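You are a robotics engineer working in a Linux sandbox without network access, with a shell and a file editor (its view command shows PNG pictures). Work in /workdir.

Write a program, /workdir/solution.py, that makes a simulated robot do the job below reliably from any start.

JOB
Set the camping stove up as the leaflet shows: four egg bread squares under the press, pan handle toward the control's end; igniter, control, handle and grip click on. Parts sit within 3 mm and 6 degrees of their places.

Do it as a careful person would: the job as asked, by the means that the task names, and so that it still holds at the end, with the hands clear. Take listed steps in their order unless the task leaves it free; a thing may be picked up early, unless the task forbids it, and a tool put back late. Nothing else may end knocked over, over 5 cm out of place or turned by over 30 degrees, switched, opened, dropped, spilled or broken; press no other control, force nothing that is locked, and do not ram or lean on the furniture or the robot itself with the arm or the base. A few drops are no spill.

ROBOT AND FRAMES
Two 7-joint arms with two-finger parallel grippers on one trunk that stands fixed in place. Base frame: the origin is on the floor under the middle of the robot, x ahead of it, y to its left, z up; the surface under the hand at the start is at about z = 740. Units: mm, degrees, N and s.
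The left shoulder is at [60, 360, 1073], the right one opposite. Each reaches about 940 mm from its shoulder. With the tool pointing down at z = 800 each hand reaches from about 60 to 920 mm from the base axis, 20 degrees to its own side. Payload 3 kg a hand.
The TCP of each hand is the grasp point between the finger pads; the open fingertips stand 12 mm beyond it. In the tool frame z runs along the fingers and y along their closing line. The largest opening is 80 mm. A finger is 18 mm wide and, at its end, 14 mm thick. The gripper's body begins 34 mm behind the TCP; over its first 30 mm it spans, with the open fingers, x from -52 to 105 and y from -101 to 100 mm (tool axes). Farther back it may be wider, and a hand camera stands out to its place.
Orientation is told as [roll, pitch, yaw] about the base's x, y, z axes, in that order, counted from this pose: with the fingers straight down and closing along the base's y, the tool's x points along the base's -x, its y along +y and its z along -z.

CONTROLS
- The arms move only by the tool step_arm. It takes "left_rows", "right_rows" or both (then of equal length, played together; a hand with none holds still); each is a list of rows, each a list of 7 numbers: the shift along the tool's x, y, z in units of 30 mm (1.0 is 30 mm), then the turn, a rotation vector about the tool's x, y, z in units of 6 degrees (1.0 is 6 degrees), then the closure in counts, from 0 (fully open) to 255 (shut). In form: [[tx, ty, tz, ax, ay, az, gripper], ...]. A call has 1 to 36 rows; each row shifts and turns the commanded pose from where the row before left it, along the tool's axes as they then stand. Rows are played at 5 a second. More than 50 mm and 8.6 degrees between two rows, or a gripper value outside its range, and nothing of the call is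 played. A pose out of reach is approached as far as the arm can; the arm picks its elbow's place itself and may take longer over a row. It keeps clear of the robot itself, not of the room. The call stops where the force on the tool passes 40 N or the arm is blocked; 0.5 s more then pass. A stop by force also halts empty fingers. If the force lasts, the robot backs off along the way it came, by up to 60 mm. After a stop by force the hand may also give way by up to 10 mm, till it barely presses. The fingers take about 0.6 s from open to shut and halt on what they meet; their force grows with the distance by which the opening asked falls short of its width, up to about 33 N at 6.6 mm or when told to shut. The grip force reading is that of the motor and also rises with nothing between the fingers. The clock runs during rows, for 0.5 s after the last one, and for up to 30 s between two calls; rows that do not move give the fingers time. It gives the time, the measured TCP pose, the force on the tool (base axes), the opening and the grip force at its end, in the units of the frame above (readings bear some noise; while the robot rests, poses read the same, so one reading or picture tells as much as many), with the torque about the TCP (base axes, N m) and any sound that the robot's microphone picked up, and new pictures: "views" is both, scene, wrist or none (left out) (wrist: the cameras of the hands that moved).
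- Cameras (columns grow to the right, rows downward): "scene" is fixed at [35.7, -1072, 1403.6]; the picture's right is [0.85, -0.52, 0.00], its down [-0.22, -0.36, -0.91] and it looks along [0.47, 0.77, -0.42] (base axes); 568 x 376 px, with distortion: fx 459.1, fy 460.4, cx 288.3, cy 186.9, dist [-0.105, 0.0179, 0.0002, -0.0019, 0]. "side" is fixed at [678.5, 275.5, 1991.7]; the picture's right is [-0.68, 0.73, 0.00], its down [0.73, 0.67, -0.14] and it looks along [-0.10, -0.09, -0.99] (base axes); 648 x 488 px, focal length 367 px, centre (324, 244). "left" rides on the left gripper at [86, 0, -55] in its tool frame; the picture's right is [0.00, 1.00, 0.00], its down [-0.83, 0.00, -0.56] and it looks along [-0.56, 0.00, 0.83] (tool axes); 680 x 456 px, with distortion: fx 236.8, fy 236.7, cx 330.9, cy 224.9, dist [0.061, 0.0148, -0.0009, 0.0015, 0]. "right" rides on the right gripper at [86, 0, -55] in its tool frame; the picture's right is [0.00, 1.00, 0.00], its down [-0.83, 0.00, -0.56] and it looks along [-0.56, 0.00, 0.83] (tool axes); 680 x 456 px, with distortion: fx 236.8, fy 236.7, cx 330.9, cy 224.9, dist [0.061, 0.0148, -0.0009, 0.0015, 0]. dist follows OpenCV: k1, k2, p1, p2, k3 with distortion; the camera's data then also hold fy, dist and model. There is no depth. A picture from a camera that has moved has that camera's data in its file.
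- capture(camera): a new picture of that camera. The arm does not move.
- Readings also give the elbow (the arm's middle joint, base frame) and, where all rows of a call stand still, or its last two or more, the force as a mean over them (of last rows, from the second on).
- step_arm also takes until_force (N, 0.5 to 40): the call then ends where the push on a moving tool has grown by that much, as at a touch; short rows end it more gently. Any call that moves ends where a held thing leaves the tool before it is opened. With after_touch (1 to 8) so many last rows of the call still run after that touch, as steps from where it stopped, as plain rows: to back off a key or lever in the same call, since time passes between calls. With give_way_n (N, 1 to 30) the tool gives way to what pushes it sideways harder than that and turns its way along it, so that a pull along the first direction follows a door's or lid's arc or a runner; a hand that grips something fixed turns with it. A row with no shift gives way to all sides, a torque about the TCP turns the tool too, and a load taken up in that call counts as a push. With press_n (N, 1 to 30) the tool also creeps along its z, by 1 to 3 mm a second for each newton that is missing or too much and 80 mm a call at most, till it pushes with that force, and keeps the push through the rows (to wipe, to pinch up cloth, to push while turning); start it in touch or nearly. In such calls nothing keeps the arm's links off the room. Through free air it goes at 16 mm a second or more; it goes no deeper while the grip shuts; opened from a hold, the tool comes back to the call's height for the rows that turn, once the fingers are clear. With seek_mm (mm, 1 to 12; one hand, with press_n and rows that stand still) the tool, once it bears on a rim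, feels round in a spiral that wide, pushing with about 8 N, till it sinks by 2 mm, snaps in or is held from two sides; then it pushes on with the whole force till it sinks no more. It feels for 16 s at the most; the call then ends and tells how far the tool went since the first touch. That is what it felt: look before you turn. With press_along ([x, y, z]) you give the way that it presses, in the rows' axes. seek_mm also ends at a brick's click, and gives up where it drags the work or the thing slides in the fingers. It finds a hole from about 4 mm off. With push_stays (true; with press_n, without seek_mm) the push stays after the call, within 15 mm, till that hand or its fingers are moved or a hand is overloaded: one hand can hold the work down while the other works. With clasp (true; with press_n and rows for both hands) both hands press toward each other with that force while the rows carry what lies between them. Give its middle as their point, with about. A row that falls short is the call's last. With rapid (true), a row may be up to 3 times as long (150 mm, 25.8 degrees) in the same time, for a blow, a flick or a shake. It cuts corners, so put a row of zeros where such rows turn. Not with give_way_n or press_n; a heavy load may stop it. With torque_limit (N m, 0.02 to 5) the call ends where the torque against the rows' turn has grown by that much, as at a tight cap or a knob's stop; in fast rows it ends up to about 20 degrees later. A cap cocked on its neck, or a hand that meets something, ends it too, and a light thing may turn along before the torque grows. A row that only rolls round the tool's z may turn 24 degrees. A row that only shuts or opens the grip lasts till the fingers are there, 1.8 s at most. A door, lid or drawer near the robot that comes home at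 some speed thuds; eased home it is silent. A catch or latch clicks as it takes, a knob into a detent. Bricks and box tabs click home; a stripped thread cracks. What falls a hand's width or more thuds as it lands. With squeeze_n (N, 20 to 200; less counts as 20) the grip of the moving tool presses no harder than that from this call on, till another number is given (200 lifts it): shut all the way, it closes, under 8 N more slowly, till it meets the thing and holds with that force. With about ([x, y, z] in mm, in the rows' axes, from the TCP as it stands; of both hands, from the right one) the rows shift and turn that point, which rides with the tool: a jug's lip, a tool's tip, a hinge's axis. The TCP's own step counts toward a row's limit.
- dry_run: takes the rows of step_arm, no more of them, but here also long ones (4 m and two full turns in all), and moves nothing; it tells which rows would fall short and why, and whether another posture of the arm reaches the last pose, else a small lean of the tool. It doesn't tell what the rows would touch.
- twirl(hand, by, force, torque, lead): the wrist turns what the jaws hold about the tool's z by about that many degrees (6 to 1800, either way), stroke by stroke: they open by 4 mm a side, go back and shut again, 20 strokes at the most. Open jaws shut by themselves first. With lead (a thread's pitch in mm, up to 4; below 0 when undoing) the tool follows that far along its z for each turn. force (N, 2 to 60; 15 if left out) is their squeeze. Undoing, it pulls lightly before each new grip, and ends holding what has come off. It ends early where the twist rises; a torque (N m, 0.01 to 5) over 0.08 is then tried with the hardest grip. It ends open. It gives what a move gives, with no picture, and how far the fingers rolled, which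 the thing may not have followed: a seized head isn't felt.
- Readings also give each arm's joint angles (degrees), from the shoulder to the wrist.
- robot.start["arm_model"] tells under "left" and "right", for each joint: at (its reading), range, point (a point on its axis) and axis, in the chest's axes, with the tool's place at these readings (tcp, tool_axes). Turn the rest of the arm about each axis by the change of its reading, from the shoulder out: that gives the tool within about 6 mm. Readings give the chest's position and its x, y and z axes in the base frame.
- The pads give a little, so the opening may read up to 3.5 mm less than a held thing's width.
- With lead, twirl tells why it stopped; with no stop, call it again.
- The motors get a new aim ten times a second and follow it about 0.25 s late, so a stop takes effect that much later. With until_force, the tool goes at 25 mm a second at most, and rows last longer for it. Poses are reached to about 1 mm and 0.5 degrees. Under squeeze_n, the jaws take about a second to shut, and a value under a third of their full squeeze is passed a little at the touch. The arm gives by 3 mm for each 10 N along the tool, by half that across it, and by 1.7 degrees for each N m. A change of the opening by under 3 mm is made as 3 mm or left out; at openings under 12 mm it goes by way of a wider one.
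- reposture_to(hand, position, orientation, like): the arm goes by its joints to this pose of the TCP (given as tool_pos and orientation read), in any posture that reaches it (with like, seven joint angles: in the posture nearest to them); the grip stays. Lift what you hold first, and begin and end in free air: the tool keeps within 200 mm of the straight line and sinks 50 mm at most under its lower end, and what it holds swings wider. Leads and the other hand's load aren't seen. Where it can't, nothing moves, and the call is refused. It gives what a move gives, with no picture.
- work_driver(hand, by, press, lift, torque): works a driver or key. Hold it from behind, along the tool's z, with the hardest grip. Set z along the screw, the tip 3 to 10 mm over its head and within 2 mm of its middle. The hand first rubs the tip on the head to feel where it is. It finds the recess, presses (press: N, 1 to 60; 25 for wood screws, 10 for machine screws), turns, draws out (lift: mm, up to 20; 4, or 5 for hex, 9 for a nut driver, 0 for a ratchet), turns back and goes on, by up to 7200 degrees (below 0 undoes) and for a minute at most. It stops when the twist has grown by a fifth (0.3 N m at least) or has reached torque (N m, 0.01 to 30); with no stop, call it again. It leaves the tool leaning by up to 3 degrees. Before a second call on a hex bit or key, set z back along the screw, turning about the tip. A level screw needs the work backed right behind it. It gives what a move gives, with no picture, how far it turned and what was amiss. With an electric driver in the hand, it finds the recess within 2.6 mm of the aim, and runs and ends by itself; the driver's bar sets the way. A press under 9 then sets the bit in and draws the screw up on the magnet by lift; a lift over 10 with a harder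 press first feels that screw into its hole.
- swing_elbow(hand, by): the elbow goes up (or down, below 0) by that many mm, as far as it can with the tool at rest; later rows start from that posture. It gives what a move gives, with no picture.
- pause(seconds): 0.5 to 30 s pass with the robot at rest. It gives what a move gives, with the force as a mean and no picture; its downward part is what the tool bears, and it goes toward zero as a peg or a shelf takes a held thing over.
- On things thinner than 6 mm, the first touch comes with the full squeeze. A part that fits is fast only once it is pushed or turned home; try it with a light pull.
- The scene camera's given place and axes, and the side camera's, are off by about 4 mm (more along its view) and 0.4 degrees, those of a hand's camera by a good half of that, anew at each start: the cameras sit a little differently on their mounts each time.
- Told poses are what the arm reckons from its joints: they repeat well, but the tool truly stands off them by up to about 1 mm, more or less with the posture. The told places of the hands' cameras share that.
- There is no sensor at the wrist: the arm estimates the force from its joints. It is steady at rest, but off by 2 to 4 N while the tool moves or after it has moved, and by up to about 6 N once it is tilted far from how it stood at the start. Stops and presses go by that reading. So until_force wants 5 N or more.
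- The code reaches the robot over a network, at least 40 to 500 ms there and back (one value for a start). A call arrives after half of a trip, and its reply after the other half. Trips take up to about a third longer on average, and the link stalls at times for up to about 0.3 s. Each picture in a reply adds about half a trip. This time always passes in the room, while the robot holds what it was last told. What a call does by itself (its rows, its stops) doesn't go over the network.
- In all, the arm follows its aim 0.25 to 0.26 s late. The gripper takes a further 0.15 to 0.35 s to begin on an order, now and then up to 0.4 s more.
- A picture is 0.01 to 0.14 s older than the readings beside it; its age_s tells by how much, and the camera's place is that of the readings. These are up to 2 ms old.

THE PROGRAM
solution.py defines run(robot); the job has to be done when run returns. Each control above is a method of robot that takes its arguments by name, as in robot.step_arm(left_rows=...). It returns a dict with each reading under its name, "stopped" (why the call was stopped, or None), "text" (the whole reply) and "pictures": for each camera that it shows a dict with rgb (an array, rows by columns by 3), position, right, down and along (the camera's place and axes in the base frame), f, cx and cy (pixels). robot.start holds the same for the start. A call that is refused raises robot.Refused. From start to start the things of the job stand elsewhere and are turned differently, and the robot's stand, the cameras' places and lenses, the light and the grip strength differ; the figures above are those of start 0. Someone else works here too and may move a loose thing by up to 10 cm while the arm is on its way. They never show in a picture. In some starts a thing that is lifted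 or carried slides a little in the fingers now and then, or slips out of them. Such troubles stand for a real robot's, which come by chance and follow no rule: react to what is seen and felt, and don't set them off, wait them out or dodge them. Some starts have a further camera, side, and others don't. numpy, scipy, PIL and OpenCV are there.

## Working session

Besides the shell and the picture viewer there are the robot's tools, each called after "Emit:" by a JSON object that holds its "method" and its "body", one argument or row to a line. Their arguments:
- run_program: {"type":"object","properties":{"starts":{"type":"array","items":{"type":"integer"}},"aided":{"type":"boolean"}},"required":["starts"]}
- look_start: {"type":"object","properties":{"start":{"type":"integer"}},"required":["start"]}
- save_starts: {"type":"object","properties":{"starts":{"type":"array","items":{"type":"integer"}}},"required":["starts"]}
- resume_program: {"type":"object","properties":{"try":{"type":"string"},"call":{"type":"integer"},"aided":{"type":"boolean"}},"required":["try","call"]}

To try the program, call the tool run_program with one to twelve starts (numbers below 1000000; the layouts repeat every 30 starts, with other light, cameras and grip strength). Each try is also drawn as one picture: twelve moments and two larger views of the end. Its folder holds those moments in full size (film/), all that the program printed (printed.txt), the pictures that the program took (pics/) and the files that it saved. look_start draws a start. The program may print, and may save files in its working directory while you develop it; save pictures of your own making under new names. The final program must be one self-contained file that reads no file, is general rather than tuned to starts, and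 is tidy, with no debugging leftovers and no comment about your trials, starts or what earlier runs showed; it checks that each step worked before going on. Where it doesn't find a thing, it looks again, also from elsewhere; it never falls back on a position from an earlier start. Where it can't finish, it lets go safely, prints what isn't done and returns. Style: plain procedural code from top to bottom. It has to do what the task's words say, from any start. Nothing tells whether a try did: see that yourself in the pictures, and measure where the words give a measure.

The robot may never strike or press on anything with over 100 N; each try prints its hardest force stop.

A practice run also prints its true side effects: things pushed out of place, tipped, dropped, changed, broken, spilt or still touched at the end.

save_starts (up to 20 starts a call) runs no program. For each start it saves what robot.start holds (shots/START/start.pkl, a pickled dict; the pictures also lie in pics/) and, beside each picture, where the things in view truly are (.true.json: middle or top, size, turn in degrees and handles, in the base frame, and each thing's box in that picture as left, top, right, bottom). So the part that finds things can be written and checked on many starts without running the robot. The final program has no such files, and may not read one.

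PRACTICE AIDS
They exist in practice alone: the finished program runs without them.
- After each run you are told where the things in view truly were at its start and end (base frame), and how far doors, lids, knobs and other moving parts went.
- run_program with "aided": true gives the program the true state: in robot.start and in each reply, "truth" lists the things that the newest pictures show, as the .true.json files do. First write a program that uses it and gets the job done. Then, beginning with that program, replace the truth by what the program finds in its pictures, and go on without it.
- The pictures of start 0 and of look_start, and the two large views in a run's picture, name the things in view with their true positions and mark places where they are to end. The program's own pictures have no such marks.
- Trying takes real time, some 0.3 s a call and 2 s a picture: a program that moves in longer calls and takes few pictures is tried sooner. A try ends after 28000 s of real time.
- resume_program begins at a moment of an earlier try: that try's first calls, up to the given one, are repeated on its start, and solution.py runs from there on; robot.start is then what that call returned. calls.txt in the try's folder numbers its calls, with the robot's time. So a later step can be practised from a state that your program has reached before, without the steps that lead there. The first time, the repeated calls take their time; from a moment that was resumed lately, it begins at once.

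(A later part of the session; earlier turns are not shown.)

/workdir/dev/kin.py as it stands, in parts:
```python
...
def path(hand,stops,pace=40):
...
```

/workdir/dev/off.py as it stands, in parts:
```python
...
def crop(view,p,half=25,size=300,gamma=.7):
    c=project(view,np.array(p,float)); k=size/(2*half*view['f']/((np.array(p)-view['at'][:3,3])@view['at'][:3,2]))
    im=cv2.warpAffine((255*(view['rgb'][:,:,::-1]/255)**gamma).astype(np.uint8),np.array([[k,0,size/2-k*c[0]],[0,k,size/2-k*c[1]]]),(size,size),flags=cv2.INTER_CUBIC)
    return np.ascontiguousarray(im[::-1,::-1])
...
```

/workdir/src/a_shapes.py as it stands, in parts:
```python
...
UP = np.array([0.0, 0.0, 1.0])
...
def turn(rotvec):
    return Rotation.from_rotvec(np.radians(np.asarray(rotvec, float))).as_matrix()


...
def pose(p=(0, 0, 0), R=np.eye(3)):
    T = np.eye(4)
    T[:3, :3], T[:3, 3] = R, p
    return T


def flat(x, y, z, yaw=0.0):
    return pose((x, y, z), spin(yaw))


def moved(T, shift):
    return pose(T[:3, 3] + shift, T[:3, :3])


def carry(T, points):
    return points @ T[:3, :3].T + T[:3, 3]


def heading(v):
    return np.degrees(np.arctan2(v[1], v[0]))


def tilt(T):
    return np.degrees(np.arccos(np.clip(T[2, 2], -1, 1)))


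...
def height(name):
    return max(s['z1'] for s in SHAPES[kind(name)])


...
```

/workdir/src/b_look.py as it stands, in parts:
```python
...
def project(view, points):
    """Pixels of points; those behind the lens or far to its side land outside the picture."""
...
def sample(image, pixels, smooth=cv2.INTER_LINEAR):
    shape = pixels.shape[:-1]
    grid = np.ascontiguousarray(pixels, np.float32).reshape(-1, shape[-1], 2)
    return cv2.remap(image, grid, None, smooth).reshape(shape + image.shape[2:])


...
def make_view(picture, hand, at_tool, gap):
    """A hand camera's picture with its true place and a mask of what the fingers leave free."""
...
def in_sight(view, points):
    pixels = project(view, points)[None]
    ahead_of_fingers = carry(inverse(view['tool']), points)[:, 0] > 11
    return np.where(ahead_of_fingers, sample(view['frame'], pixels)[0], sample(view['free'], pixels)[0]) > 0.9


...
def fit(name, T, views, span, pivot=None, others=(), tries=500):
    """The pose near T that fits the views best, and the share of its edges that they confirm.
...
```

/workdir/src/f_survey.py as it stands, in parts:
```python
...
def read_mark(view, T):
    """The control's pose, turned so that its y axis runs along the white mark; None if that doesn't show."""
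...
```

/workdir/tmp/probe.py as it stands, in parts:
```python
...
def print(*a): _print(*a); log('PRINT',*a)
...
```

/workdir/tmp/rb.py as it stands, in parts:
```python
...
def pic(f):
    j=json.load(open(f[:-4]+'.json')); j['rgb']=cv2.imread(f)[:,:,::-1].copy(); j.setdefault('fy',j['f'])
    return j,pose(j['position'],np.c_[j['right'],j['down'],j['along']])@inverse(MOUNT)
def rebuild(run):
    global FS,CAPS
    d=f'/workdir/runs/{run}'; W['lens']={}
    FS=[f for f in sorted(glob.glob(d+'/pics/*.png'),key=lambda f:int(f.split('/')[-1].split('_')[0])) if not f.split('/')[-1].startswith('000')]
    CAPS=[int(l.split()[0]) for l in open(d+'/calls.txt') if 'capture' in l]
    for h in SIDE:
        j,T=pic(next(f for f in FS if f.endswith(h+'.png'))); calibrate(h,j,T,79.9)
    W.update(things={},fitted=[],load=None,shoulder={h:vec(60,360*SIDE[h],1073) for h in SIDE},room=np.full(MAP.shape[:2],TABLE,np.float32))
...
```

View /workdir/runs/067_start99/film.png

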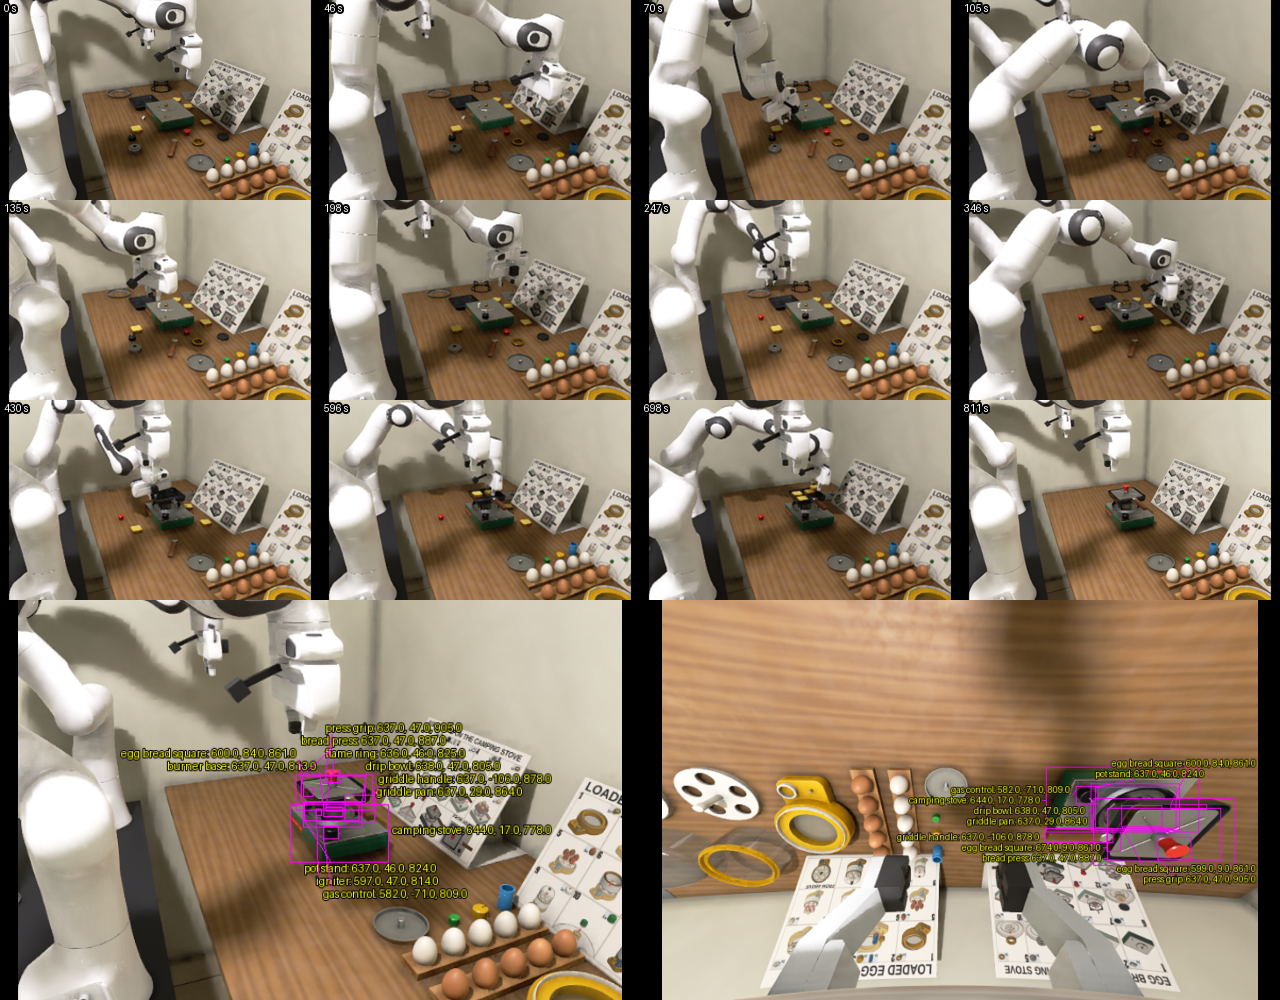

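```bash
cd /workdir && grep -n "control" solution.py | cut -c1-220; for d in runs/067_*; do echo $d $(stat -c '%w %y' $d/solution.py $d/calls.txt $d/film.png | cut -c12-19,48-56 | tr '\n' ' '); done; sed -n 1800,1835p solution.py; sed -n 1940,2000p solution.py
```

```text
124:    'control': [disc(17, 0, 17.8, tone='dark', edges='tbs'), disc(15, 17.8, 20, flare=-2)],
132:              base=0, control=0, handle=360, igniter=0)
136:             control=pose((-10, 0, 17), turn([0, 90, 0])), handle=pose((0, 7.5, 11.6), turn([90, 0, 0])))
140:TELLTALES = dict(control=([(3.2, 0, 1)], 0.28), base=([], 0.05), ring=([(17.3, 2, 1), (17.3, -1, -1)], 0),
818:def command(control, **arguments):
820:        W['last'] = W['last'] | dict(heard=None) | getattr(W['robot'], control)(**arguments)
822:        raise RuntimeError(f'{control} was refused: {refusal}')
951:WIDTH = dict(igniter=13, control=33, bowl=3, base=53, ring=55, cover=55, stand=5, pan=3, handle=22, bread=48.3,
953:CLICKS = ('igniter', 'control', 'handle', 'grip')
957:                   control=[(5, 19, 0, 33, (45,)), (5, 19, 180, 33, ()), (0, 19, 90, 20, ()), (0, 19, 270, 20, ())],
961:UPTURNED_HOLDS = dict(control=12, base=13, ring=11, cover=11, handle=11, grip=17)
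994:    return [(0, 0, z, yaw, roll, gap, abs(roll)) for yaw in range(0, dict(control=360, press=90).get(name, 1), 15)
995:            for roll in ((0, -9, 9) if name in ('base', 'control', 'grip') else (0,))]
1031:    step = 360 if lies(T) or name == 'control' else PERIOD[name] or 15
1080:    rests = [flat(0, 0, 0, yaw) @ middle for yaw in range(0, 360 if name == 'control' else max(PERIOD[name], 1), 30)]
1089:    if name in ('igniter', 'control'):
1281:SEATS = {'igniter': ('stove', (-30, -40, 62)), 'control': ('stove', (88, -55, 59)), 'bowl': ('stove', (-30, 0, 58)),
1291:CONVINCING = dict.fromkeys(SHAPES, 0.32) | dict(igniter=0.16, control=0.25, grip=0.25, base=0.25, stove=0.4)
1309:    """The control's pose, turned so that its y axis runs along the white mark; None if that doesn't show."""
1311:    strip = np.stack(np.broadcast_arrays(across, along[:, None], height('control')), -1)
1339:    """The pose T with what the outline doesn't tell: where the control's mark and the igniter's pin point."""
1341:    if name == 'control' and tilt(T) < 45:
1649:    if name == 'control':
1667:    if not PERIOD[kind(load['name'])] and load['name'] != 'control':
1796:    period = 360 if name == 'control' else PERIOD[kind(name)]
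runs/067_start100 08:39:3308:39:33. 09:08:4200:00:00. 09:08:4200:00:00.
runs/067_start94 08:38:5808:38:58. 09:02:5600:00:00. 09:02:5600:00:00.
runs/067_start96 08:39:0308:39:03. 09:00:2500:00:00. 09:00:2500:00:00.
runs/067_start97 08:39:3908:39:39. 09:10:4700:00:00. 09:10:4700:00:00.
runs/067_start98 08:39:0108:39:01. 09:04:1200:00:00. 09:04:1200:00:00.
runs/067_start99 08:39:0208:39:02. 08:57:1900:00:00. 08:57:1900:00:00.
def rise_over(T, hand):
    """Takes the camera straight above T, from where the errors of a part's edges cancel."""
    leans = [(yaw, pitch) for yaw in (-90, 90, 0, 180) for pitch in (20, 12, 28)]
    poses = np.array([T @ pose(230 * UP - attitude(*lean) @ LENS, attitude(*lean)) for lean in leans])
    cost = (np.linalg.norm(poses - tool(hand), axis=(1, 2)) + 1000 * (posture(hand, poses)[0] < 5)
            + [400 * (yaw % 180 == 0) + 25 * abs(pitch - 20) for yaw, pitch in leans])
    travel(hand, poses[np.argmin(cost)])


def inspect(name, hand):
    """Measures a part that has been let go of, and what it is centred on."""
    if name in ('pan', 'press'):
        rise_over(W['things'][name], hand)
    view = look(hand)
    carrier = sight_carrier(name, view)
    seen = measure(name, W['things'][name], [view])
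    if seen is None:
        raise RuntimeError('it is not where it was put')
    if name == 'pan':
        # Against the stove in the same picture, the errors of the arm and the camera cancel.
        seen = W['things']['stove'] @ inverse(carrier) @ seen
    update(name, seen)


def reseat(name, aim):
    """Lifts a part by a hair, sets it down at aim and returns the hand that did it."""
    T = W['things'][name]
    turned = variants(name, aim if PERIOD[name] else pose(aim[:3, 3], T[:3, :3]))
    change = turned[np.argmin(np.linalg.norm(turned - T, axis=(1, 2)))] @ inverse(T)
    held_by = 'grip' if name == 'press' and 'grip' in W['fitted'] else name
    step = plan(held_by, W['things'], change @ W['things'][held_by])
    if step is None or not step['final']:
        raise RuntimeError('no hand can get at it')
    hand, start = step['hand'], step['source'] @ step['take']
    get_ready(hand, step['gap'] + OPEN_BY)
    travel(hand, moved(start, HOVER))
    if part not in CLICKS:
        settle(name, hand)


# ---------------------------------------------------------------- the job

# The steps that may shift what lies under them: that thing, and the shift and turn that it may have.
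RECHECKS = {'handle': ('pan', 1.3, 0.7), 'bread 4': ('pan', 1.7, 1.2), 'grip': ('press', 1.7, 3)}


def in_pan(name):
    return kind(name) == 'bread' and W['things'][name][2, 3] > TABLE + 80


def turn_to(name):
    """Takes the nearer hand's camera over a thing and returns that hand."""
    hand = min(SIDE, key=lambda either: apart(tool(either), W['things'][name]))
    park(partner(hand))
    rise_over(W['things'][name], hand)
    return hand


def pick_bread(name):
    """Gives the name of the next bread to the loose one that is easiest to fetch."""
    things = W['things']
    loose = [other for other in things if kind(other) == 'bread' and other not in W['fitted']]
    costs = [(plan(other, things, seat(name)) or dict(cost=999))['cost'] - 1000 * in_pan(other) for other in loose]
    if loose:
        best = loose[np.argmin(costs)]
        T = things.pop(best)
        if name in things:
            things[best] = things[name]
        things[name] = T


def advance(name):
    """Makes the next move with a part and tells whether it is in its place."""
    if name in W['fitted']:
        return True
    if kind(name) == 'bread':
        pick_bread(name)
    if name not in W['things'] or 'stove' not in W['fitted']:
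        raise RuntimeError('it is nowhere to be seen')
    top = W['fitted'][-1]
    if name in WIDE and leans(W['things'][name]) and shift_part(name, obstacles({})):
        return False
    if top in WIDE and not sits_within(top, 3, 6):
        inspect(top, turn_to(top))
        square_up(top, 2, 3)
    elif in_pan(name):
        if sits_within(name, 8, 15) or not shift_part(name):
            settle(name, turn_to(name))
    elif not shift_part(name) and not shift_part(name, further_grips=cramped_grips(name, W['things'])):
        raise RuntimeError('no hand can get at it')
    return name in W['fitted']


def shift_part(name, avoid=None, further_grips=()):
    """Makes the best move with a part: to its place, to a layover or just nearer. False if there is none."""
    step = plan(name, W['things'], seat(name), avoid, further_grips)
    if step is None:
```

```bash
cd /workdir && nproc; sed -n 1306,1350p solution.py; sed -n 1630,1700p solution.py; sed -n 1757,1798p solution.py; sed -n 1836,1942p solution.py; ls runs/067_start99/pics | head -50 | tr '\n' ' '; sed -n 30,100p runs/067_start99/calls.txt | grep -n capture | tr '\n' ' '
```

```text
2


def read_mark(view, T):
    """The control's pose, turned so that its y axis runs along the white mark; None if that doesn't show."""
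    across, along = np.arange(-3.5, 3.6, 0.25), np.arange(5, 11.6, 0.5)
    strip = np.stack(np.broadcast_arrays(across, along[:, None], height('control')), -1)
    turned = [T @ flat(0, 0, 0, yaw) for yaw in range(0, 360, 5)]
    lines = [sample(view['soft'], project(view, carry(M, strip[:, 14:15]))).min(2).mean() for M in turned]
    T, ground = turned[np.argmax(lines)], np.median(lines)
    for _ in range(3):
        bright = sample(view['soft'], project(view, carry(T, strip)), cv2.INTER_CUBIC).min(2)
        peak = bright.max(1, keepdims=True)
        if peak.min() < 1.25 * ground or not in_sight(view, carry(T, strip[:, 14])).all():
            return None
        weight = np.maximum(bright - (0.7 * ground + 0.3 * peak), 0)
        slope, shift = np.polyfit(along, weight @ across / weight.sum(1), 1)
        T = T @ flat(0, 0, 0, -np.degrees(np.arctan(slope)))
    return T if abs(shift) < 2.5 and abs(slope) < 0.02 else None


def pin_contrast(view, T):
    """How plainly the view shows the igniter's thin pin where the pose T has it."""
    eye = view['at'][:3, 3]
    axis = carry(T, np.arange(26, 29.6, 0.5)[:, None] * UP)
    across = unit(np.cross(T[:3, 2], axis[0] - eye))
    shown = in_sight(view, axis) & ~hidden(axis, eye, [('igniter', T)])
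    strip = axis[:, None] + np.arange(-3.25, 3.3, 0.25)[:, None] * across
    profile = (np.log(sample(view['soft'], project(view, strip)) + 1) * shown[:, None, None]).mean(0)
    left, middle, right = profile[:-16], profile[8:-8], profile[16:]
    return (np.linalg.norm(middle - (left + right) / 2, axis=1) - np.linalg.norm(left - right, axis=1) / 2).max()


def oriented(name, T, views):
    """The pose T with what the outline doesn't tell: where the control's mark and the igniter's pin point."""
    views = best_views(views, T)
    if name == 'control' and tilt(T) < 45:
        return next((M for M in (read_mark(view, T) for view in views) if M is not None), T)
    if name == 'igniter' and lies(T):
        reverse = T @ pose(24 * UP, turn([180, 0, 0]))
        return reverse if sum(pin_contrast(view, reverse) - pin_contrast(view, T) for view in views) > 0.03 else T
    return T


def way_up(name, T, views):
    """The pose of a part that rests at T, turned over if it has fallen and the views show its underside."""
def check_load(view):
    """Makes sure that the part is still in the hand, and measures how it sits there."""
    load = W['load']
    name, T, at_tool = load['name'], view['tool'] @ load['held'], view['tool']
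    wide = radius(name) > 40
    swing = (6, 6, 5) if wide else (0, 0, 0)
    squashed = at_tool @ np.diag([1, load['squash'], 1, 1]) @ load['held']
    firm, firm_support = fit(name, squashed, [view], (4 if wide else 2, 1.2, 1.0, *swing), at_tool)
    slid, slid_support = fit(name, squashed, [view], (12, 1.2, 12, swing[0], 14, swing[2]), at_tool, tries=1500)
    # Little shows of the igniter and the handle, so edges behind them can pass for a slide.
    if slid_support - firm_support > (max(0.15, 0.9 * firm_support) if name in ('igniter', 'handle') else 0.11):
        T = slid @ inverse(squashed) @ T
    elif firm_support > CONVINCING[kind(name)] and wide and name != 'handle':
        T = firm
    shown = max(firm_support, slid_support) > CONVINCING[kind(name)] and (kind(name) != 'bread' or golden(T, view))
    if opening(load['hand']) < 0.5 * load['gap'] or (squeeze(load['hand']) < 0.45 and not shown):
        W['load'] = None
        W['fallen'].add(name)
        raise RuntimeError('it is no longer in the hand')
    if name == 'control':
        T = oriented(name, T, [view])
    load['held'] = inverse(at_tool) @ T
    return T


def carry_to(target):
    """Carries the load to just over target and returns what the hand's camera sees there."""
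    load = W['load']
    travel(load['hand'], moved(target @ inverse(load['held']), HOVER), carry(load['held'], hull(load['name'], 8)))
    view = look(load['hand'])
    check_load(view)
    return view


def set_level(target):
    """The tool's pose that puts the load at target; a round part keeps the turn that it has."""
    load = W['load']
    if not PERIOD[kind(load['name'])] and load['name'] != 'control':
        now = inverse(target) @ tool(load['hand']) @ load['held']
        target = target @ flat(0, 0, 0, heading(now[:3, 0]))
    return target @ inverse(load['held'])


def release(at, gap=None):
    load, W['load'] = W['load'], None
    W['things'][load['name']] = at
    set_gap(load['hand'], gap or load['gap'] + 1.6 * LOOSE_BY)
    rise(load['hand'])


def set_down(target):
    """Sets the load down in the open."""
    name, hand = W['load']['name'], W['load']['hand']
    carry_to(target)
    lower(hand, moved(set_level(target), -(0.5 if kind(name) == 'bread' else 4) * UP), 5, 6)
    release(target)
    seen = measure(name, target, [look(hand)], 12)
    if seen is None:
        W['fallen'].add(name)
        raise RuntimeError('it did not stay where it was set down')
    W['things'][name] = seen


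def hand_over(options):
    """Passes the load to the other hand, which takes it from the far side, and returns where that can set it down."""
    load = W['load']
    name, giver, taker = load['name'], load['hand'], partner(load['hand'])
    step = plan_meeting(load, options)
    if step is None:
        raise RuntimeError('the other hand cannot take it over')
    travel(giver, step['place'], carry(load['held'], hull(name, 8)))


def hold_pan_down(hand, at_tool):
    """The other hand leans on the pan, which the push on its tab would tip."""
    spot, room = brace(hand, at_tool, obstacles(W['things']))
    if room < 7:
        raise RuntimeError('the other hand has no room to hold the pan')
    set_gap(partner(hand), 0)
    travel(partner(hand), moved(spot, HOVER))
    if lower(partner(hand), moved(spot, 3 * UP), 6) > 3:
        raise RuntimeError('the other hand did not reach the floor of the pan')
    move(partner(hand), moved(spot, -1.5 * UP), pace=1.2, until_force=6)
    rest(partner(hand), 6, press_n=20, press_along=downward(partner(hand)), push_stays=True)


def let_pan_go(hand):
    """Takes the hand off the pan. The arm jerks if it is moved while it still pushes, so it eases off first."""
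    rest(hand, 4, press_n=2, press_along=downward(hand))
    rise(hand)
    park(hand)


def push_home(name, hand, at_tool):
    """Lowers a part into its socket, feeling for it if need be, and presses until it clicks if it should."""
    W['clicked'] = False
    if lower(hand, moved(at_tool, -2 * UP), 6, 5.3) > 5.3:
        rest(hand, 3, press_n=12, press_along=downward(hand, 0), seek_mm=5)
    if tool(hand)[2, 3] - at_tool[2, 3] > (6.5 if name in CLICKS else 3.3) and not W['clicked']:
        raise RuntimeError('it did not go into its place')
    for force in (10, 15, 20, 25, 30) if name in CLICKS else ():
        if not W['clicked']:
            rest(hand, 6, press_n=force, press_along=downward(hand))
    if name in CLICKS and not W['clicked']:
        raise RuntimeError('it did not click')


def misfit(name):
    """A part's shift from its seat, in the seat's axes, and its turn."""
    miss = inverse(seat(name)) @ W['things'][name]
    period = 360 if name == 'control' else PERIOD[kind(name)]
    return miss[:2, 3], wrap(heading(miss[:3, 0]), period) if period else 0.0

    end = change @ step['source'] @ inverse(close_on(held_by, step, step['source']))
    move(hand, moved(start, 6 * UP), moved(end, 6 * UP), pace=2)
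    move(hand, moved(end, -1.5 * UP), pace=2, until_force=6)
    set_gap(hand, opening(hand) + 1.6 * LOOSE_BY)
    update(name, change @ T)
    rise(hand)
    return hand


def nudge(name, hand, outward):
    """Pushes a bread out to its place with one pad, while the other finger hangs outside the pan."""
    place = seat(name)
    along = place[:3, :3] @ outward
    near_face = (carry(inverse(place) @ W['things'][name], hull(name)) @ outward).min()
    end = place[:3, 3] + (39.4 - SHAPES['bread'][0]['a']) * along + 19 * UP
    poses = np.array([pose(end, attitude(heading(along) + yaw, pitch)) for yaw in (-90, 90) for pitch in (0, 10, -10)])
    joints, links, body, _ = rooms(hand, poses, obstacles(W['things']), finger_points(80, 80)).T
    cost = np.linalg.norm(poses[:, :3, :3] - tool(hand)[:3, :3], axis=(1, 2)) + 30 * poses[:, 2, 2]
    cost[(joints < 2) | (links < 0) | (body < 5)] = np.inf
    if not np.isfinite(cost).any():
        raise RuntimeError('the hand has no room to push it into place')
    end = poses[np.argmin(cost)]
    start = moved(end, (near_face + SHAPES['bread'][0]['a'] - 2.5) * along)
    set_gap(hand, 80)
    travel(hand, moved(start, HOVER))
    if lower(hand, start, 5) > 2:
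        raise RuntimeError('the fingers met something on their way down')
    move(hand, end, pace=1.5)
    move(hand, moved(end, -3 * along), moved(end, HOVER - 3 * along), pace=10)
    W['things'][name] = moved(W['things'][name], ((place - W['things'][name])[:3, 3] @ along) * along)
    inspect(name, hand)


def draw_back(name, hand):
    """Slides a bread that lies too far out back to its place, with the shut fingers on its top."""
    T, R = W['things'][name], attitude(state_of(hand, tool(hand))[5])
    start = pose(T[:3, 3] + height(name) * UP - fingertip(R, 0), R)
    drag(name, dict(hand=hand, gap=0, start=start, shift=(seat(name) - T)[:3, 3] * [1, 1, 0]))


def square_bread(name, hand):
    outward = np.sign(SEATS[name][1][:2])
    for attempt in range(6):
        shift, angle = misfit(name)
        axis = np.argmin(shift * outward)
        if np.abs(shift).max() < 8 and ((shift * outward)[axis] < -1 - 0.2 * attempt or abs(angle) > 3):
            nudge(name, hand, np.eye(3)[axis] * outward[axis])
        elif np.linalg.norm(shift) > 1.8 + 0.15 * attempt:
            draw_back(name, hand)
        else:
            return


def sits_within(name, slack, twist):
    shift, angle = misfit(name)
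    return np.linalg.norm(shift) < slack and abs(angle) < twist


def square_up(name, slack, twist):
    """Sets a part down anew while it sits off its place, each time allowing for the last miss."""
    allowance = np.zeros(3)
    for attempt in range(3):
        if sits_within(name, slack + 0.2 * attempt, twist * (1 + 0.2 * attempt)):
            return
        inspect(name, reseat(name, seat(name) @ flat(*allowance[:2], 0, allowance[2])))
        allowance -= 0.5 * np.hstack(misfit(name))


def settle(name, hand):
    """Measures a part that rests loose near its place and sets it right. If it then sits well, it counts as fitted."""
    inspect(name, hand)
    if kind(name) == 'bread':
        square_bread(name, hand)
    elif sits_within(name, 6, 10):
        square_up(name, *dict(press=(1.6, 2), pan=(1.9, 2)).get(name, (2, 3.5)))
    if sits_within(name, 2.6, 5):
        W['fitted'].append(name)


def install(name, step):
    """Puts the load in its place, lets go and checks how it sits."""
    hand, part = step['hand'], kind(name)
    offset = inverse(seat(name)) @ step['target']
    if part == 'bread':
        # A finger doesn't fit between a bread in its place and the wall, so it is set down short of it.
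        closing = np.abs((offset @ step['hold'])[:3, 1]).round()
        offset = moved(offset, -(0.8 + 3.7 * closing) * np.sign(SEATS[name][1]) * [1, 1, 0])
    sight_carrier(name, carry_to(seat(name) @ offset))
    at_tool = set_level(seat(name) @ offset)
    if part == 'handle':
        hold_pan_down(hand, at_tool)
        view = look(hand)
        check_load(view)
        sight_carrier(name, view)
        at_tool = set_level(seat(name) @ offset)
    if part in SOCKETS:
        push_home(name, hand, at_tool)
    elif lower(hand, moved(at_tool, -(0.3 if part == 'bread' else 3) * UP), 5, 5) > 7:
        raise RuntimeError('it met something on its way down')
    release(seat(name) @ offset, WIDTH[part] + 4.5 if part == 'bread' else None)
    if part in CLICKS:
        W['fitted'].append(name)
    if part == 'handle':
        let_pan_go(partner(hand))
    if part not in CLICKS:
        settle(name, hand)

000_left.json 000_left.png 000_right.json 000_right.png 000_scene.json 000_scene.png 000_side.json 000_side.png 006_left.json 006_left.png 008_left.json 008_left.png 011_left.json 011_left.png 013_left.json 013_left.png 021_right.json 021_right.png 023_right.json 023_right.png 026_right.json 026_right.png 034_right.json 034_right.png 038_right.json 038_right.png 044_right.json 044_right.png 049_right.json 049_right.png 055_right.json 055_right.png 060_right.json 060_right.png 067_right.json 067_right.png 072_right.json 072_right.png 078_right.json 078_right.png 081_right.json 081_right.png 087_right.json 087_right.png 090_right.json 090_right.png 110_left.json 110_left.png 116_left.json 116_left.png 1:30 60.1 s capture 6:35 67.1 s capture 10:39 74.3 s capture 15:44 80.5 s capture 19:48 87.7 s capture 24:53 94.3 s capture 28:57 100.7 s capture 33:62 106.9 s capture 36:65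 110.6 s capture 41:70 117.2 s capture 43:72 119.5 s capture 60:89 150.8 s capture 65:94 157.6 s capture 69:98 163.5 s capture 
```

```bash
cd /workdir && python3 - <<'E'
from PIL import Image, ImageDraw
import glob,os
fs=sorted(glob.glob('runs/067_start99/pics/*.png'))
fs=[f for f in fs if 100<int(os.path.basename(f)[:3])<200][:16]
W=Image.new('RGB',(4*400,4*300))
for i,f in enumerate(fs):
    im=Image.open(f).crop((200,150,470,352)).resize((400,300),Image.BICUBIC).point(lambda v:int(255*(v/255)**0.7))
    ImageDraw.Draw(im).text((4,4),os.path.basename(f),fill=(255,255,0)); W.paste(im,(i%4*400,i//4*300))
W.save('tmp/a.png')
E
sed -n 2000,2093p solution.py; grep -n "oriented(\|def measure" solution.py; sed -n 1075,1100p solution.py
```

```text
    if step is None:
        step = plan_drag(name, W['things'])
        if step is not None:
            drag(name, step)
        return step is not None
    W['trying'] = [(step['hand'], step[place] @ step[grip]) for place, grip in (('source', 'take'), ('target', 'hold'))
                   if step[place] is not None]
    if take(name, step):
        if step['final']:
            install(name, step)
        elif step['target'] is None:
            set_down(hand_over(grips(kind(name))))
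        else:
            set_down(step['target'])
    return True


def make_way(_):
    """Moves a part into the open that the growing stove would shut in; tells whether none is left."""
    later = dict(W['things'])
    finished = {name: seat(name) for name in SEATS}
    for name in SEATS:
        if name in later and name not in W['fitted'] and kind(name) in ('handle', 'bread', 'press', 'grip'):
            step = plan(name, later, seat(name))
            if (step is None or not step['final']) and shift_part(name, obstacles(finished)):
                return False
        later[name] = finished[name]
    return True


def recheck(name):
    """Measures the thing onto which a part went, and sets it right if it has shifted."""
    carrier, slack, twist = RECHECKS[name]
    inspect(carrier, turn_to(carrier))
    square_up(carrier, slack, twist)
    return True


def let_go():
    """Lifts both hands clear, and sets what one still holds back down where it was taken."""
    load = W['load']
    for hand in SIDE:
        if tool(hand)[2, 3] < 960:
            if not load or load['hand'] != hand:
                set_gap(hand, opening(hand) + 1.6 * LOOSE_BY)
            rise(hand, min(960 - tool(hand)[2, 3], 50) * UP)
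    if load and W['load']:
        hand = load['hand']
        park(partner(hand))
        travel(hand, moved(load['way_out'], HOVER), carry(load['held'], hull(load['name'], 8)))
        lower(hand, load['way_out'], 5, 6)
        release(load['way_out'] @ load['held'])


def persist(action, name, moves):
    """Repeats an action until it is done. After any trouble the hands let go and the table is mapped anew."""
    W['failed'], troubles = [], []
    for _ in range(moves):
        W['trying'] = []
        try:
            if W['unsure']:
                let_go()
                survey()
                W['unsure'] = False
            if action(name):
                return True
        except (RuntimeError, LookupError, ValueError) as trouble:
            print(f'{name}: {trouble}')
            W['failed'] += W['trying']
            W['unsure'] = True
            troubles.append(str(trouble))
            if troubles[-6:] == 6 * troubles[-1:]:
                break
    return False


def withdraw(_):
    for hand in SIDE:
        park(hand)
    return True


def run(robot):
    begin(robot)
    for name in SEATS:
        if name in ('bowl', 'stand', 'handle'):
            persist(make_way, 'making way', 12)
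        if not persist(advance, name, 18):
            break
        if name in RECHECKS:
            persist(recheck, name, 2)
    persist(withdraw, 'withdrawing', 3)
    left = [name for name in SEATS if name not in W['fitted'] or not sits_within(name, 3, 6)]
    print('Not done: ' + ', '.join(left) if left else 'The stove is set up.')
1338:def oriented(name, T, views):
1362:    return turned if evidence - upright > least else oriented(name, T, views)
1374:def measure(name, T, views, slack=6.0, others=None, twists=(0,)):
1384:    return oriented(name, T, views)
1426:                things[names.pop(0)] = way_up(part, oriented(part, T, views), views)
1444:        W['things'][name] = way_up(name, oriented(name, best, views), views)
1650:        T = oriented(name, T, [view])
    free = np.uint8(heights[..., 0] <= TABLE)
    room = np.minimum(cv2.distanceTransform(free, cv2.DIST_L2, 5) * CELL, 150)
    room = room * ((MAP[..., 0] > 400) & (MAP[..., 0] < 740) & (np.abs(MAP[..., 1]) < 380))
    room -= np.linalg.norm(MAP - vec(560, -100, 0), axis=-1) / 15
    middle = flat(-51.5 if name == 'handle' else 0, 0, 0)
    rests = [flat(0, 0, 0, yaw) @ middle for yaw in range(0, 360 if name == 'control' else max(PERIOD[name], 1), 30)]
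    if lies(things.get(name, middle)):
        rests += [flat(0, 0, 0, yaw) @ LYING[name] for yaw in range(0, 360, 30)]
    places = []
    for _ in range(spots):
        i, j = np.unravel_index(np.argmax(room), room.shape)
        if room[i, j] > np.linalg.norm(carry(rests[-1], hull(name))[:, :2], axis=1).max():
            places += [flat(MAP_X[i], MAP_Y[j], TABLE) @ rest for rest in rests]
        cv2.circle(room, (int(j), int(i)), round(130 / CELL), 0, -1)
    if name in ('igniter', 'control'):
        places += [things['stove'] @ flat(x, y, 57.8) for x, y in ((85, 55), (45, -62), (-92, 60), (-92, -60))]
    return places


def fingertip(R, gap):
    """From the TCP, the lowest point of the shut fingers, or of the upper one if they are open."""
    upper = np.sign(R[2, 1] + 1e-9) * (gap / 2 + vec(0, 14.4))
    corners = np.array([(x, y, 12) for x in (-9, 9) for y in (upper if gap else (-14.4, 14.4))]) @ R.T
    return corners[corners[:, 2] < corners[:, 2].min() + 0.5].mean(0)
```

View /workdir/tmp/a.png

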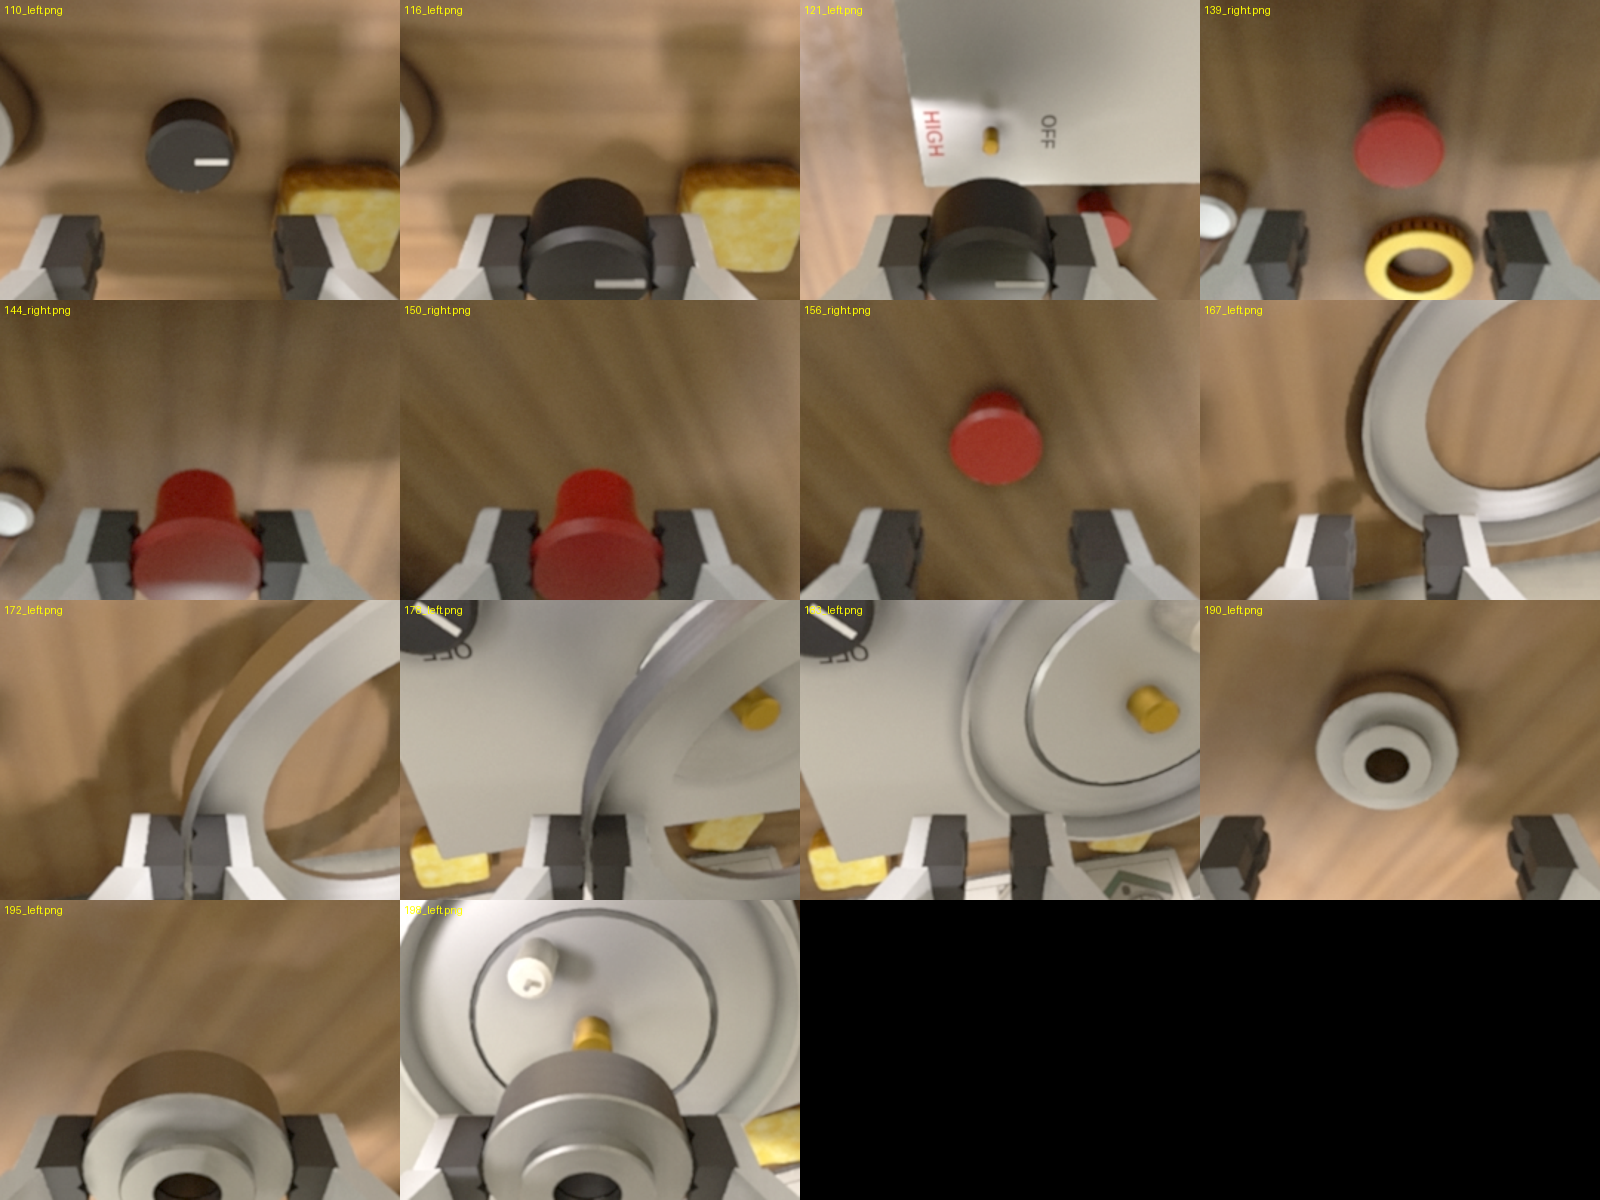

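```bash
cd /workdir && cat tmp/rb.py | head -50; grep -n -A22 "^def look\|^def make_view\|^def view_of\|^def fit(" solution.py | cut -c1-160 | head -110; cat runs/067_start99/pics/121_left.json; sed -n 985,996p solution.py; sed -n 1374,1385p solution.py
```

```text
# rebuild the world of an unaided run at the survey that begins with capture call c
exec(open('/workdir/dev/off.py').read())
MOUNT=pose(LENS,np.c_[[0,1,0],[-.82646,0,-.563],[-.563,0,.82646]])
def pic(f):
    j=json.load(open(f[:-4]+'.json')); j['rgb']=cv2.imread(f)[:,:,::-1].copy(); j.setdefault('fy',j['f'])
    return j,pose(j['position'],np.c_[j['right'],j['down'],j['along']])@inverse(MOUNT)
def rebuild(run):
    global FS,CAPS
    d=f'/workdir/runs/{run}'; W['lens']={}
    FS=[f for f in sorted(glob.glob(d+'/pics/*.png'),key=lambda f:int(f.split('/')[-1].split('_')[0])) if not f.split('/')[-1].startswith('000')]
    CAPS=[int(l.split()[0]) for l in open(d+'/calls.txt') if 'capture' in l]
    for h in SIDE:
        j,T=pic(next(f for f in FS if f.endswith(h+'.png'))); calibrate(h,j,T,79.9)
    W.update(things={},fitted=[],load=None,shoulder={h:vec(60,360*SIDE[h],1073) for h in SIDE},room=np.full(MAP.shape[:2],TABLE,np.float32))
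def views_at(c,n=7,gap=79.9):
    out=[]
    for f in FS[CAPS.index(c):][:n]:
        j,T=pic(f); out.append(make_view(j,f.split('_')[-1][:-4],T,gap)); add_tones(out[-1])
    return out
def resurvey(c):
    global look_round
    queue=views_at(c,13); look_round=lambda o:[queue.pop(0) for _ in range(sum(map(len,o.values())))]
    survey()
def fitted_upto(last):
    for n in SEATS:
        W['things'][n]=seat(n); W['fitted'].append(n)
        if n==last: break
def show(): print('; '.join(f'{n} {T[:3,3].round()} y{heading(T[:3,0]):.0f} t{tilt(T):.0f}' for n,T in W['things'].items() if n not in W['fitted'][1:]))
279:def make_view(picture, hand, at_tool, gap):
280-    """A hand camera's picture with its true place and a mask of what the fingers leave free."""
281-    view = {key: picture[key] for key in ('f', 'fy', 'cx', 'cy', 'dist')}
282-    view.update(at=at_tool @ W['lens'][hand], tool=at_tool, hand=hand, rgb=picture['rgb'], slopes={})
283-    view['soft'] = cv2.GaussianBlur(picture['rgb'].astype(np.float32), (0, 0), 0.6) + 25
284-    view['frame'] = np.zeros(picture['rgb'].shape[:2], np.float32)
285-    view['frame'][4:-20, 4:-4] = 1
286-    view['free'] = view['frame'].copy()
287-    for side in (-1, 1):
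288-        for corners in finger_corners(gap, side):
289-            rim = cv2.convexHull(project(view, carry(at_tool, corners)).round().astype(np.int32))
290-            cv2.fillConvexPoly(view['free'], rim, 0)
291-    view['free'] = cv2.erode(view['free'], np.ones((7, 7)))
292-    return view
293-
294-
295-def slopes(view, blur):
296-    """The products of the colour gradients, from which an edge of any direction can be read."""
297-    if blur not in view['slopes']:
298-        soft = np.log(cv2.GaussianBlur(view['soft'], (0, 0), blur))
299-        gx, gy = (cv2.Sobel(soft, -1, *order) * (blur + 0.5) / 8 for order in ((1, 0), (0, 1)))
300-        view['slopes'][blur] = np.dstack([(gx * gx).sum(2), (gx * gy).sum(2), (gy * gy).sum(2)])
301-    return view['slopes'][blur]
--
415:def fit(name, T, views, span, pivot=None, others=(), tries=500):
416-    """The pose near T that fits the views best, and the share of its edges that they confirm.
417-
418-    span limits the shifts and turns along the axes of pivot, by default the room's at the part.
419-    """
420-    pivot = pose(T[:3, 3]) if pivot is None else pivot
421-    span = np.array(span, float)
422-    D = np.eye(4)[None]
423-    for coarse in (True, False):
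424-        edges = [visible_edges(name, D[0] @ T, view, others) for view in views]
425-        pairs = [(view, (carry(inverse(D[0]), points), tangents @ D[0, :3, :3]))
426-                 for view, (points, tangents) in zip(views, edges) if len(points) >= 12]
427-        if not pairs:
428-            return T, 0.0
429-        step = search_edges(pairs, pivot, span, tries) if coarse else polish_edges(pairs, pivot, span / 4, step)
430-        D = nudges(step[None], pivot)
431-    return D[0] @ T, float(np.concatenate([edge_strength(view, edges, D, 1.0)[0] for view, edges in pairs]).mean())
432-
433-
434-def calibrate(hand, picture, at_tool, gap):
435-    """Finds how the hand camera really sits on its mount, from where it sees the fingers."""
436-    W['lens'][hand] = inverse(at_tool) @ pose(picture['position'],
437-                                              np.c_[picture['right'], picture['down'], picture['along']])
--
943:def look(hand):
944-    command('capture', camera=hand)
945-    return make_view(W['last']['pictures'][hand], hand, tool(hand), opening(hand))
946-
947-
948-# ---------------------------------------------------------------- choosing grips
949-
950-# The jaws' opening on each part. The soft bread is held by a little less, the rest by force.
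951-WIDTH = dict(igniter=13, control=33, bowl=3, base=53, ring=55, cover=55, stand=5, pan=3, handle=22, bread=48.3,
952-             press=22, grip=33)
953-CLICKS = ('igniter', 'control', 'handle', 'grip')
954-PITCHES = (0, 5, 10, 15, 20, 30, 38, -10, -17, -28)
955-# The ways to hold a lying part: x and z of the point between the pads, yaw, opening and further pitches.
956-LYING_HOLDS = dict(igniter=[(2.8, 0, 0, 13, (42,)), (2.8, 0, 180, 13, ()), (0, 0, 90, 26, ()), (0, 0, 270, 26, ())],
957-                   control=[(5, 19, 0, 33, (45,)), (5, 19, 180, 33, ()), (0, 19, 90, 20, ()), (0, 19, 270, 20, ())],
958-                   handle=[(x, 16, yaw, 16.5, ()) for x in (65, 95) for yaw in (0, 180)],
959-                   grip=[(4, 17, 0, 33, (47,)), (4, 17, 180, 33, ()), (-3, 17, 90, 27, ()), (-3, 17, 270, 27, ())])
960-# The height at which the pads take a part that is upside down.
961-UPTURNED_HOLDS = dict(control=12, base=13, ring=11, cover=11, handle=11, grip=17)
962-OPEN_BY, LOOSE_BY = 17, 6
963-STAND_OFF = 90.0
964-DETOUR = 12.0
965-
--
1396:def look_round(outlooks):
1397-    views = []
1398-    for hand, places in outlooks.items():
1399-        get_ready(hand, 80)
1400-        for x, y, z, yaw, pitch in places:
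1401-            travel(hand, pose((x, y, z), attitude(yaw, pitch)))
1402-            views.append(look(hand))
1403-            add_tones(views[-1])
1404-    return views
1405-
1406-
1407-def floors(part):
1408-    """The levels on which a loose part may lie, each with the map cells that it covers."""
1409-    near = (MAP[..., 0] > 300) & (MAP[..., 1] > W['things'].get('stove', np.eye(4))[1, 3] - 470)
1410-    yield TABLE, open_table(W['walls'], besides('handle') if 'handle' in W['fitted'] else W['things'].items()) & near
1411-    if W['fitted'] and part == next(name for name in SEATS if name not in W['fitted']):
1412-        yield seat(part)[2, 3], np.linalg.norm(MAP[..., :2] - seat(part)[:2, 3], axis=-1) < 12
1413-    vacant = open_table(0 * W['walls'], [thing for thing in W['things'].items() if kind(thing[0]) == part])
1414-    for name, level in (('pan', 3.6), ('press', 5.3), ('stove', 57.8)):
1415-        if name in W['fitted'] and not (name == 'stove' and part in PALE):
1416-            yield W['things'][name][2, 3] + level, vacant & (relief(name, W['things'][name]) > 0)
1417-
1418-
{"position": [584.2, 9.8, 925.6], "right": [0.9996, -0.0267, -0.005], "down": [-0.0209, -0.8713, 0.4903], "along": [-0.0174, -0.49, -0.8716], "f": 236.8, "cx": 330.9, "cy": 224.9, "fy": 236.7, "dist": [0.061, 0.0148, -0.0009, 0.0015, 0], "model": "radial", "age_s": 0.05}    if name == 'stand':
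        return [(r, r, 42, yaw, 0, gap, r - 38.5 > 0) for r in (38, 45) for yaw in (45, 225)]
    if name == 'handle':
        return [(x, 0, 11, yaw, roll, gap, 5 * (x > 0) + abs(roll) / 2) for yaw in (0, 180)
                for x in (0, 35, 65, 95) for roll in ((0, -12, 12) if x else (0,))]
    if name == 'bread':
        return ([(x, 0, 15.5, 0, roll, gap, abs(x) / 5 + abs(roll)) for x in (0, -11, 11) for roll in (0, -8, 8)]
                + [(0, 0, 15.5, yaw, 0, 61, 10) for yaw in (39, 45, 51)])
    z = dict(grip=19, ring=11, cover=14).get(name, 12)
    return [(0, 0, z, yaw, roll, gap, abs(roll)) for yaw in range(0, dict(control=360, press=90).get(name, 1), 15)
            for roll in ((0, -9, 9) if name in ('base', 'control', 'grip') else (0,))]

def measure(name, T, views, slack=6.0, others=None, twists=(0,)):
    """The pose of a thing that rests at about T, or turned by one of twists; None if the views don't show it."""
    turns = 0 if not PERIOD[kind(name)] and not lies(T) else min(12, 60 * slack / radius(name))
    others = besides(name) if others is None else others
    T, support = max((fit(name, pose(T[:3, 3], spin(twist) @ T[:3, :3]), views, (slack, slack, 0, 0, 0, turns),
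                          others=others) for twist in (twists if turns else (0,))), key=lambda result: result[1])
    if support < CONVINCING[kind(name)]:
        return None
    if kind(name) == 'bread' and not golden(T, views[0]):
        return None
    return oriented(name, T, views)
```

```bash
cd /workdir && cat > tmp/mk.py <<'E'
exec(open('/workdir/tmp/rb.py').read())
import time,sys
def read_new(view, T):
    across, along = np.arange(-3.5, 3.6, 0.25), np.arange(5, 11.6, 0.5)
    strip = np.stack(np.broadcast_arrays(across, along[:, None], height('control')), -1)
    turned = [T @ flat(0, 0, 0, yaw) for yaw in range(0, 360, 5)]
    left, lines, right = np.array([sample(view['soft'], project(view, carry(M, strip[:, 2::12]))).min(2).mean(0)
                                   for M in turned]).T
    T, ground = turned[np.argmax(lines - np.maximum(left, right))], np.median(lines)
    for _ in range(3):
        bright = sample(view['soft'], project(view, carry(T, strip)), cv2.INTER_CUBIC).min(2)
        peak = bright.max(1, keepdims=True)
        if peak.min() < 1.25 * ground or not in_sight(view, carry(T, strip[:, 14])).all():
            return None
        weight = np.maximum(bright - (0.7 * ground + 0.3 * peak), 0)
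        slope, shift = np.polyfit(along, weight @ across / weight.sum(1), 1)
        T = T @ flat(0, 0, 0, -np.degrees(np.arctan(slope)))
    return T if abs(shift) < 2.5 and abs(slope) < 0.02 else None
rebuild('067_start99')
f=lambda M: None if M is None else round(float(heading(M[:3,0])),1)
for n in ('116','121'):
    j,A=pic(f'/workdir/runs/067_start99/pics/{n}_left.png'); v=make_view(j,'left',A,33)
    print(n,'tool',A[:3,3].round(1),heading(A[:3,1]).round(1),tilt(A@pose((0,0,0),turn([180,0,0]))).round(1))
    T0=pose(A[:3,3]-12*UP)
    T,s=fit('control',T0,[v],(4,2,3,0,0,0),A); print(' fit',T[:3,3].round(1),round(s,2))
    for k in range(8):
        M=moved(T,np.random.default_rng(k).normal(0,0.4,3))@flat(0,0,0,k*7.3)
        print('   ',f(read_mark(v,M)),f(read_new(v,M)))
E
timeout 60 python3 tmp/mk.py
```

```text
116 tool [ 401.8 -108.8  804.8] 90.1 5.0
 fit [ 401.5 -108.9  790. ] 0.71
    0.7 0.7
    1.0 1.0
    0.6 0.6
    0.5 0.5
    0.8 0.8
    0.4 0.4
    1.3 1.3
    0.8 0.8
121 tool [581.7 -71.1 863.4] -1.5 4.9
 fit [581.7 -70.7 848.9] 0.53
    -90.5 -90.5
    None None
    -90.1 -90.1
    None -86.4
    -90.1 -90.1
    -91.3 -91.3
    None None
    None None
```

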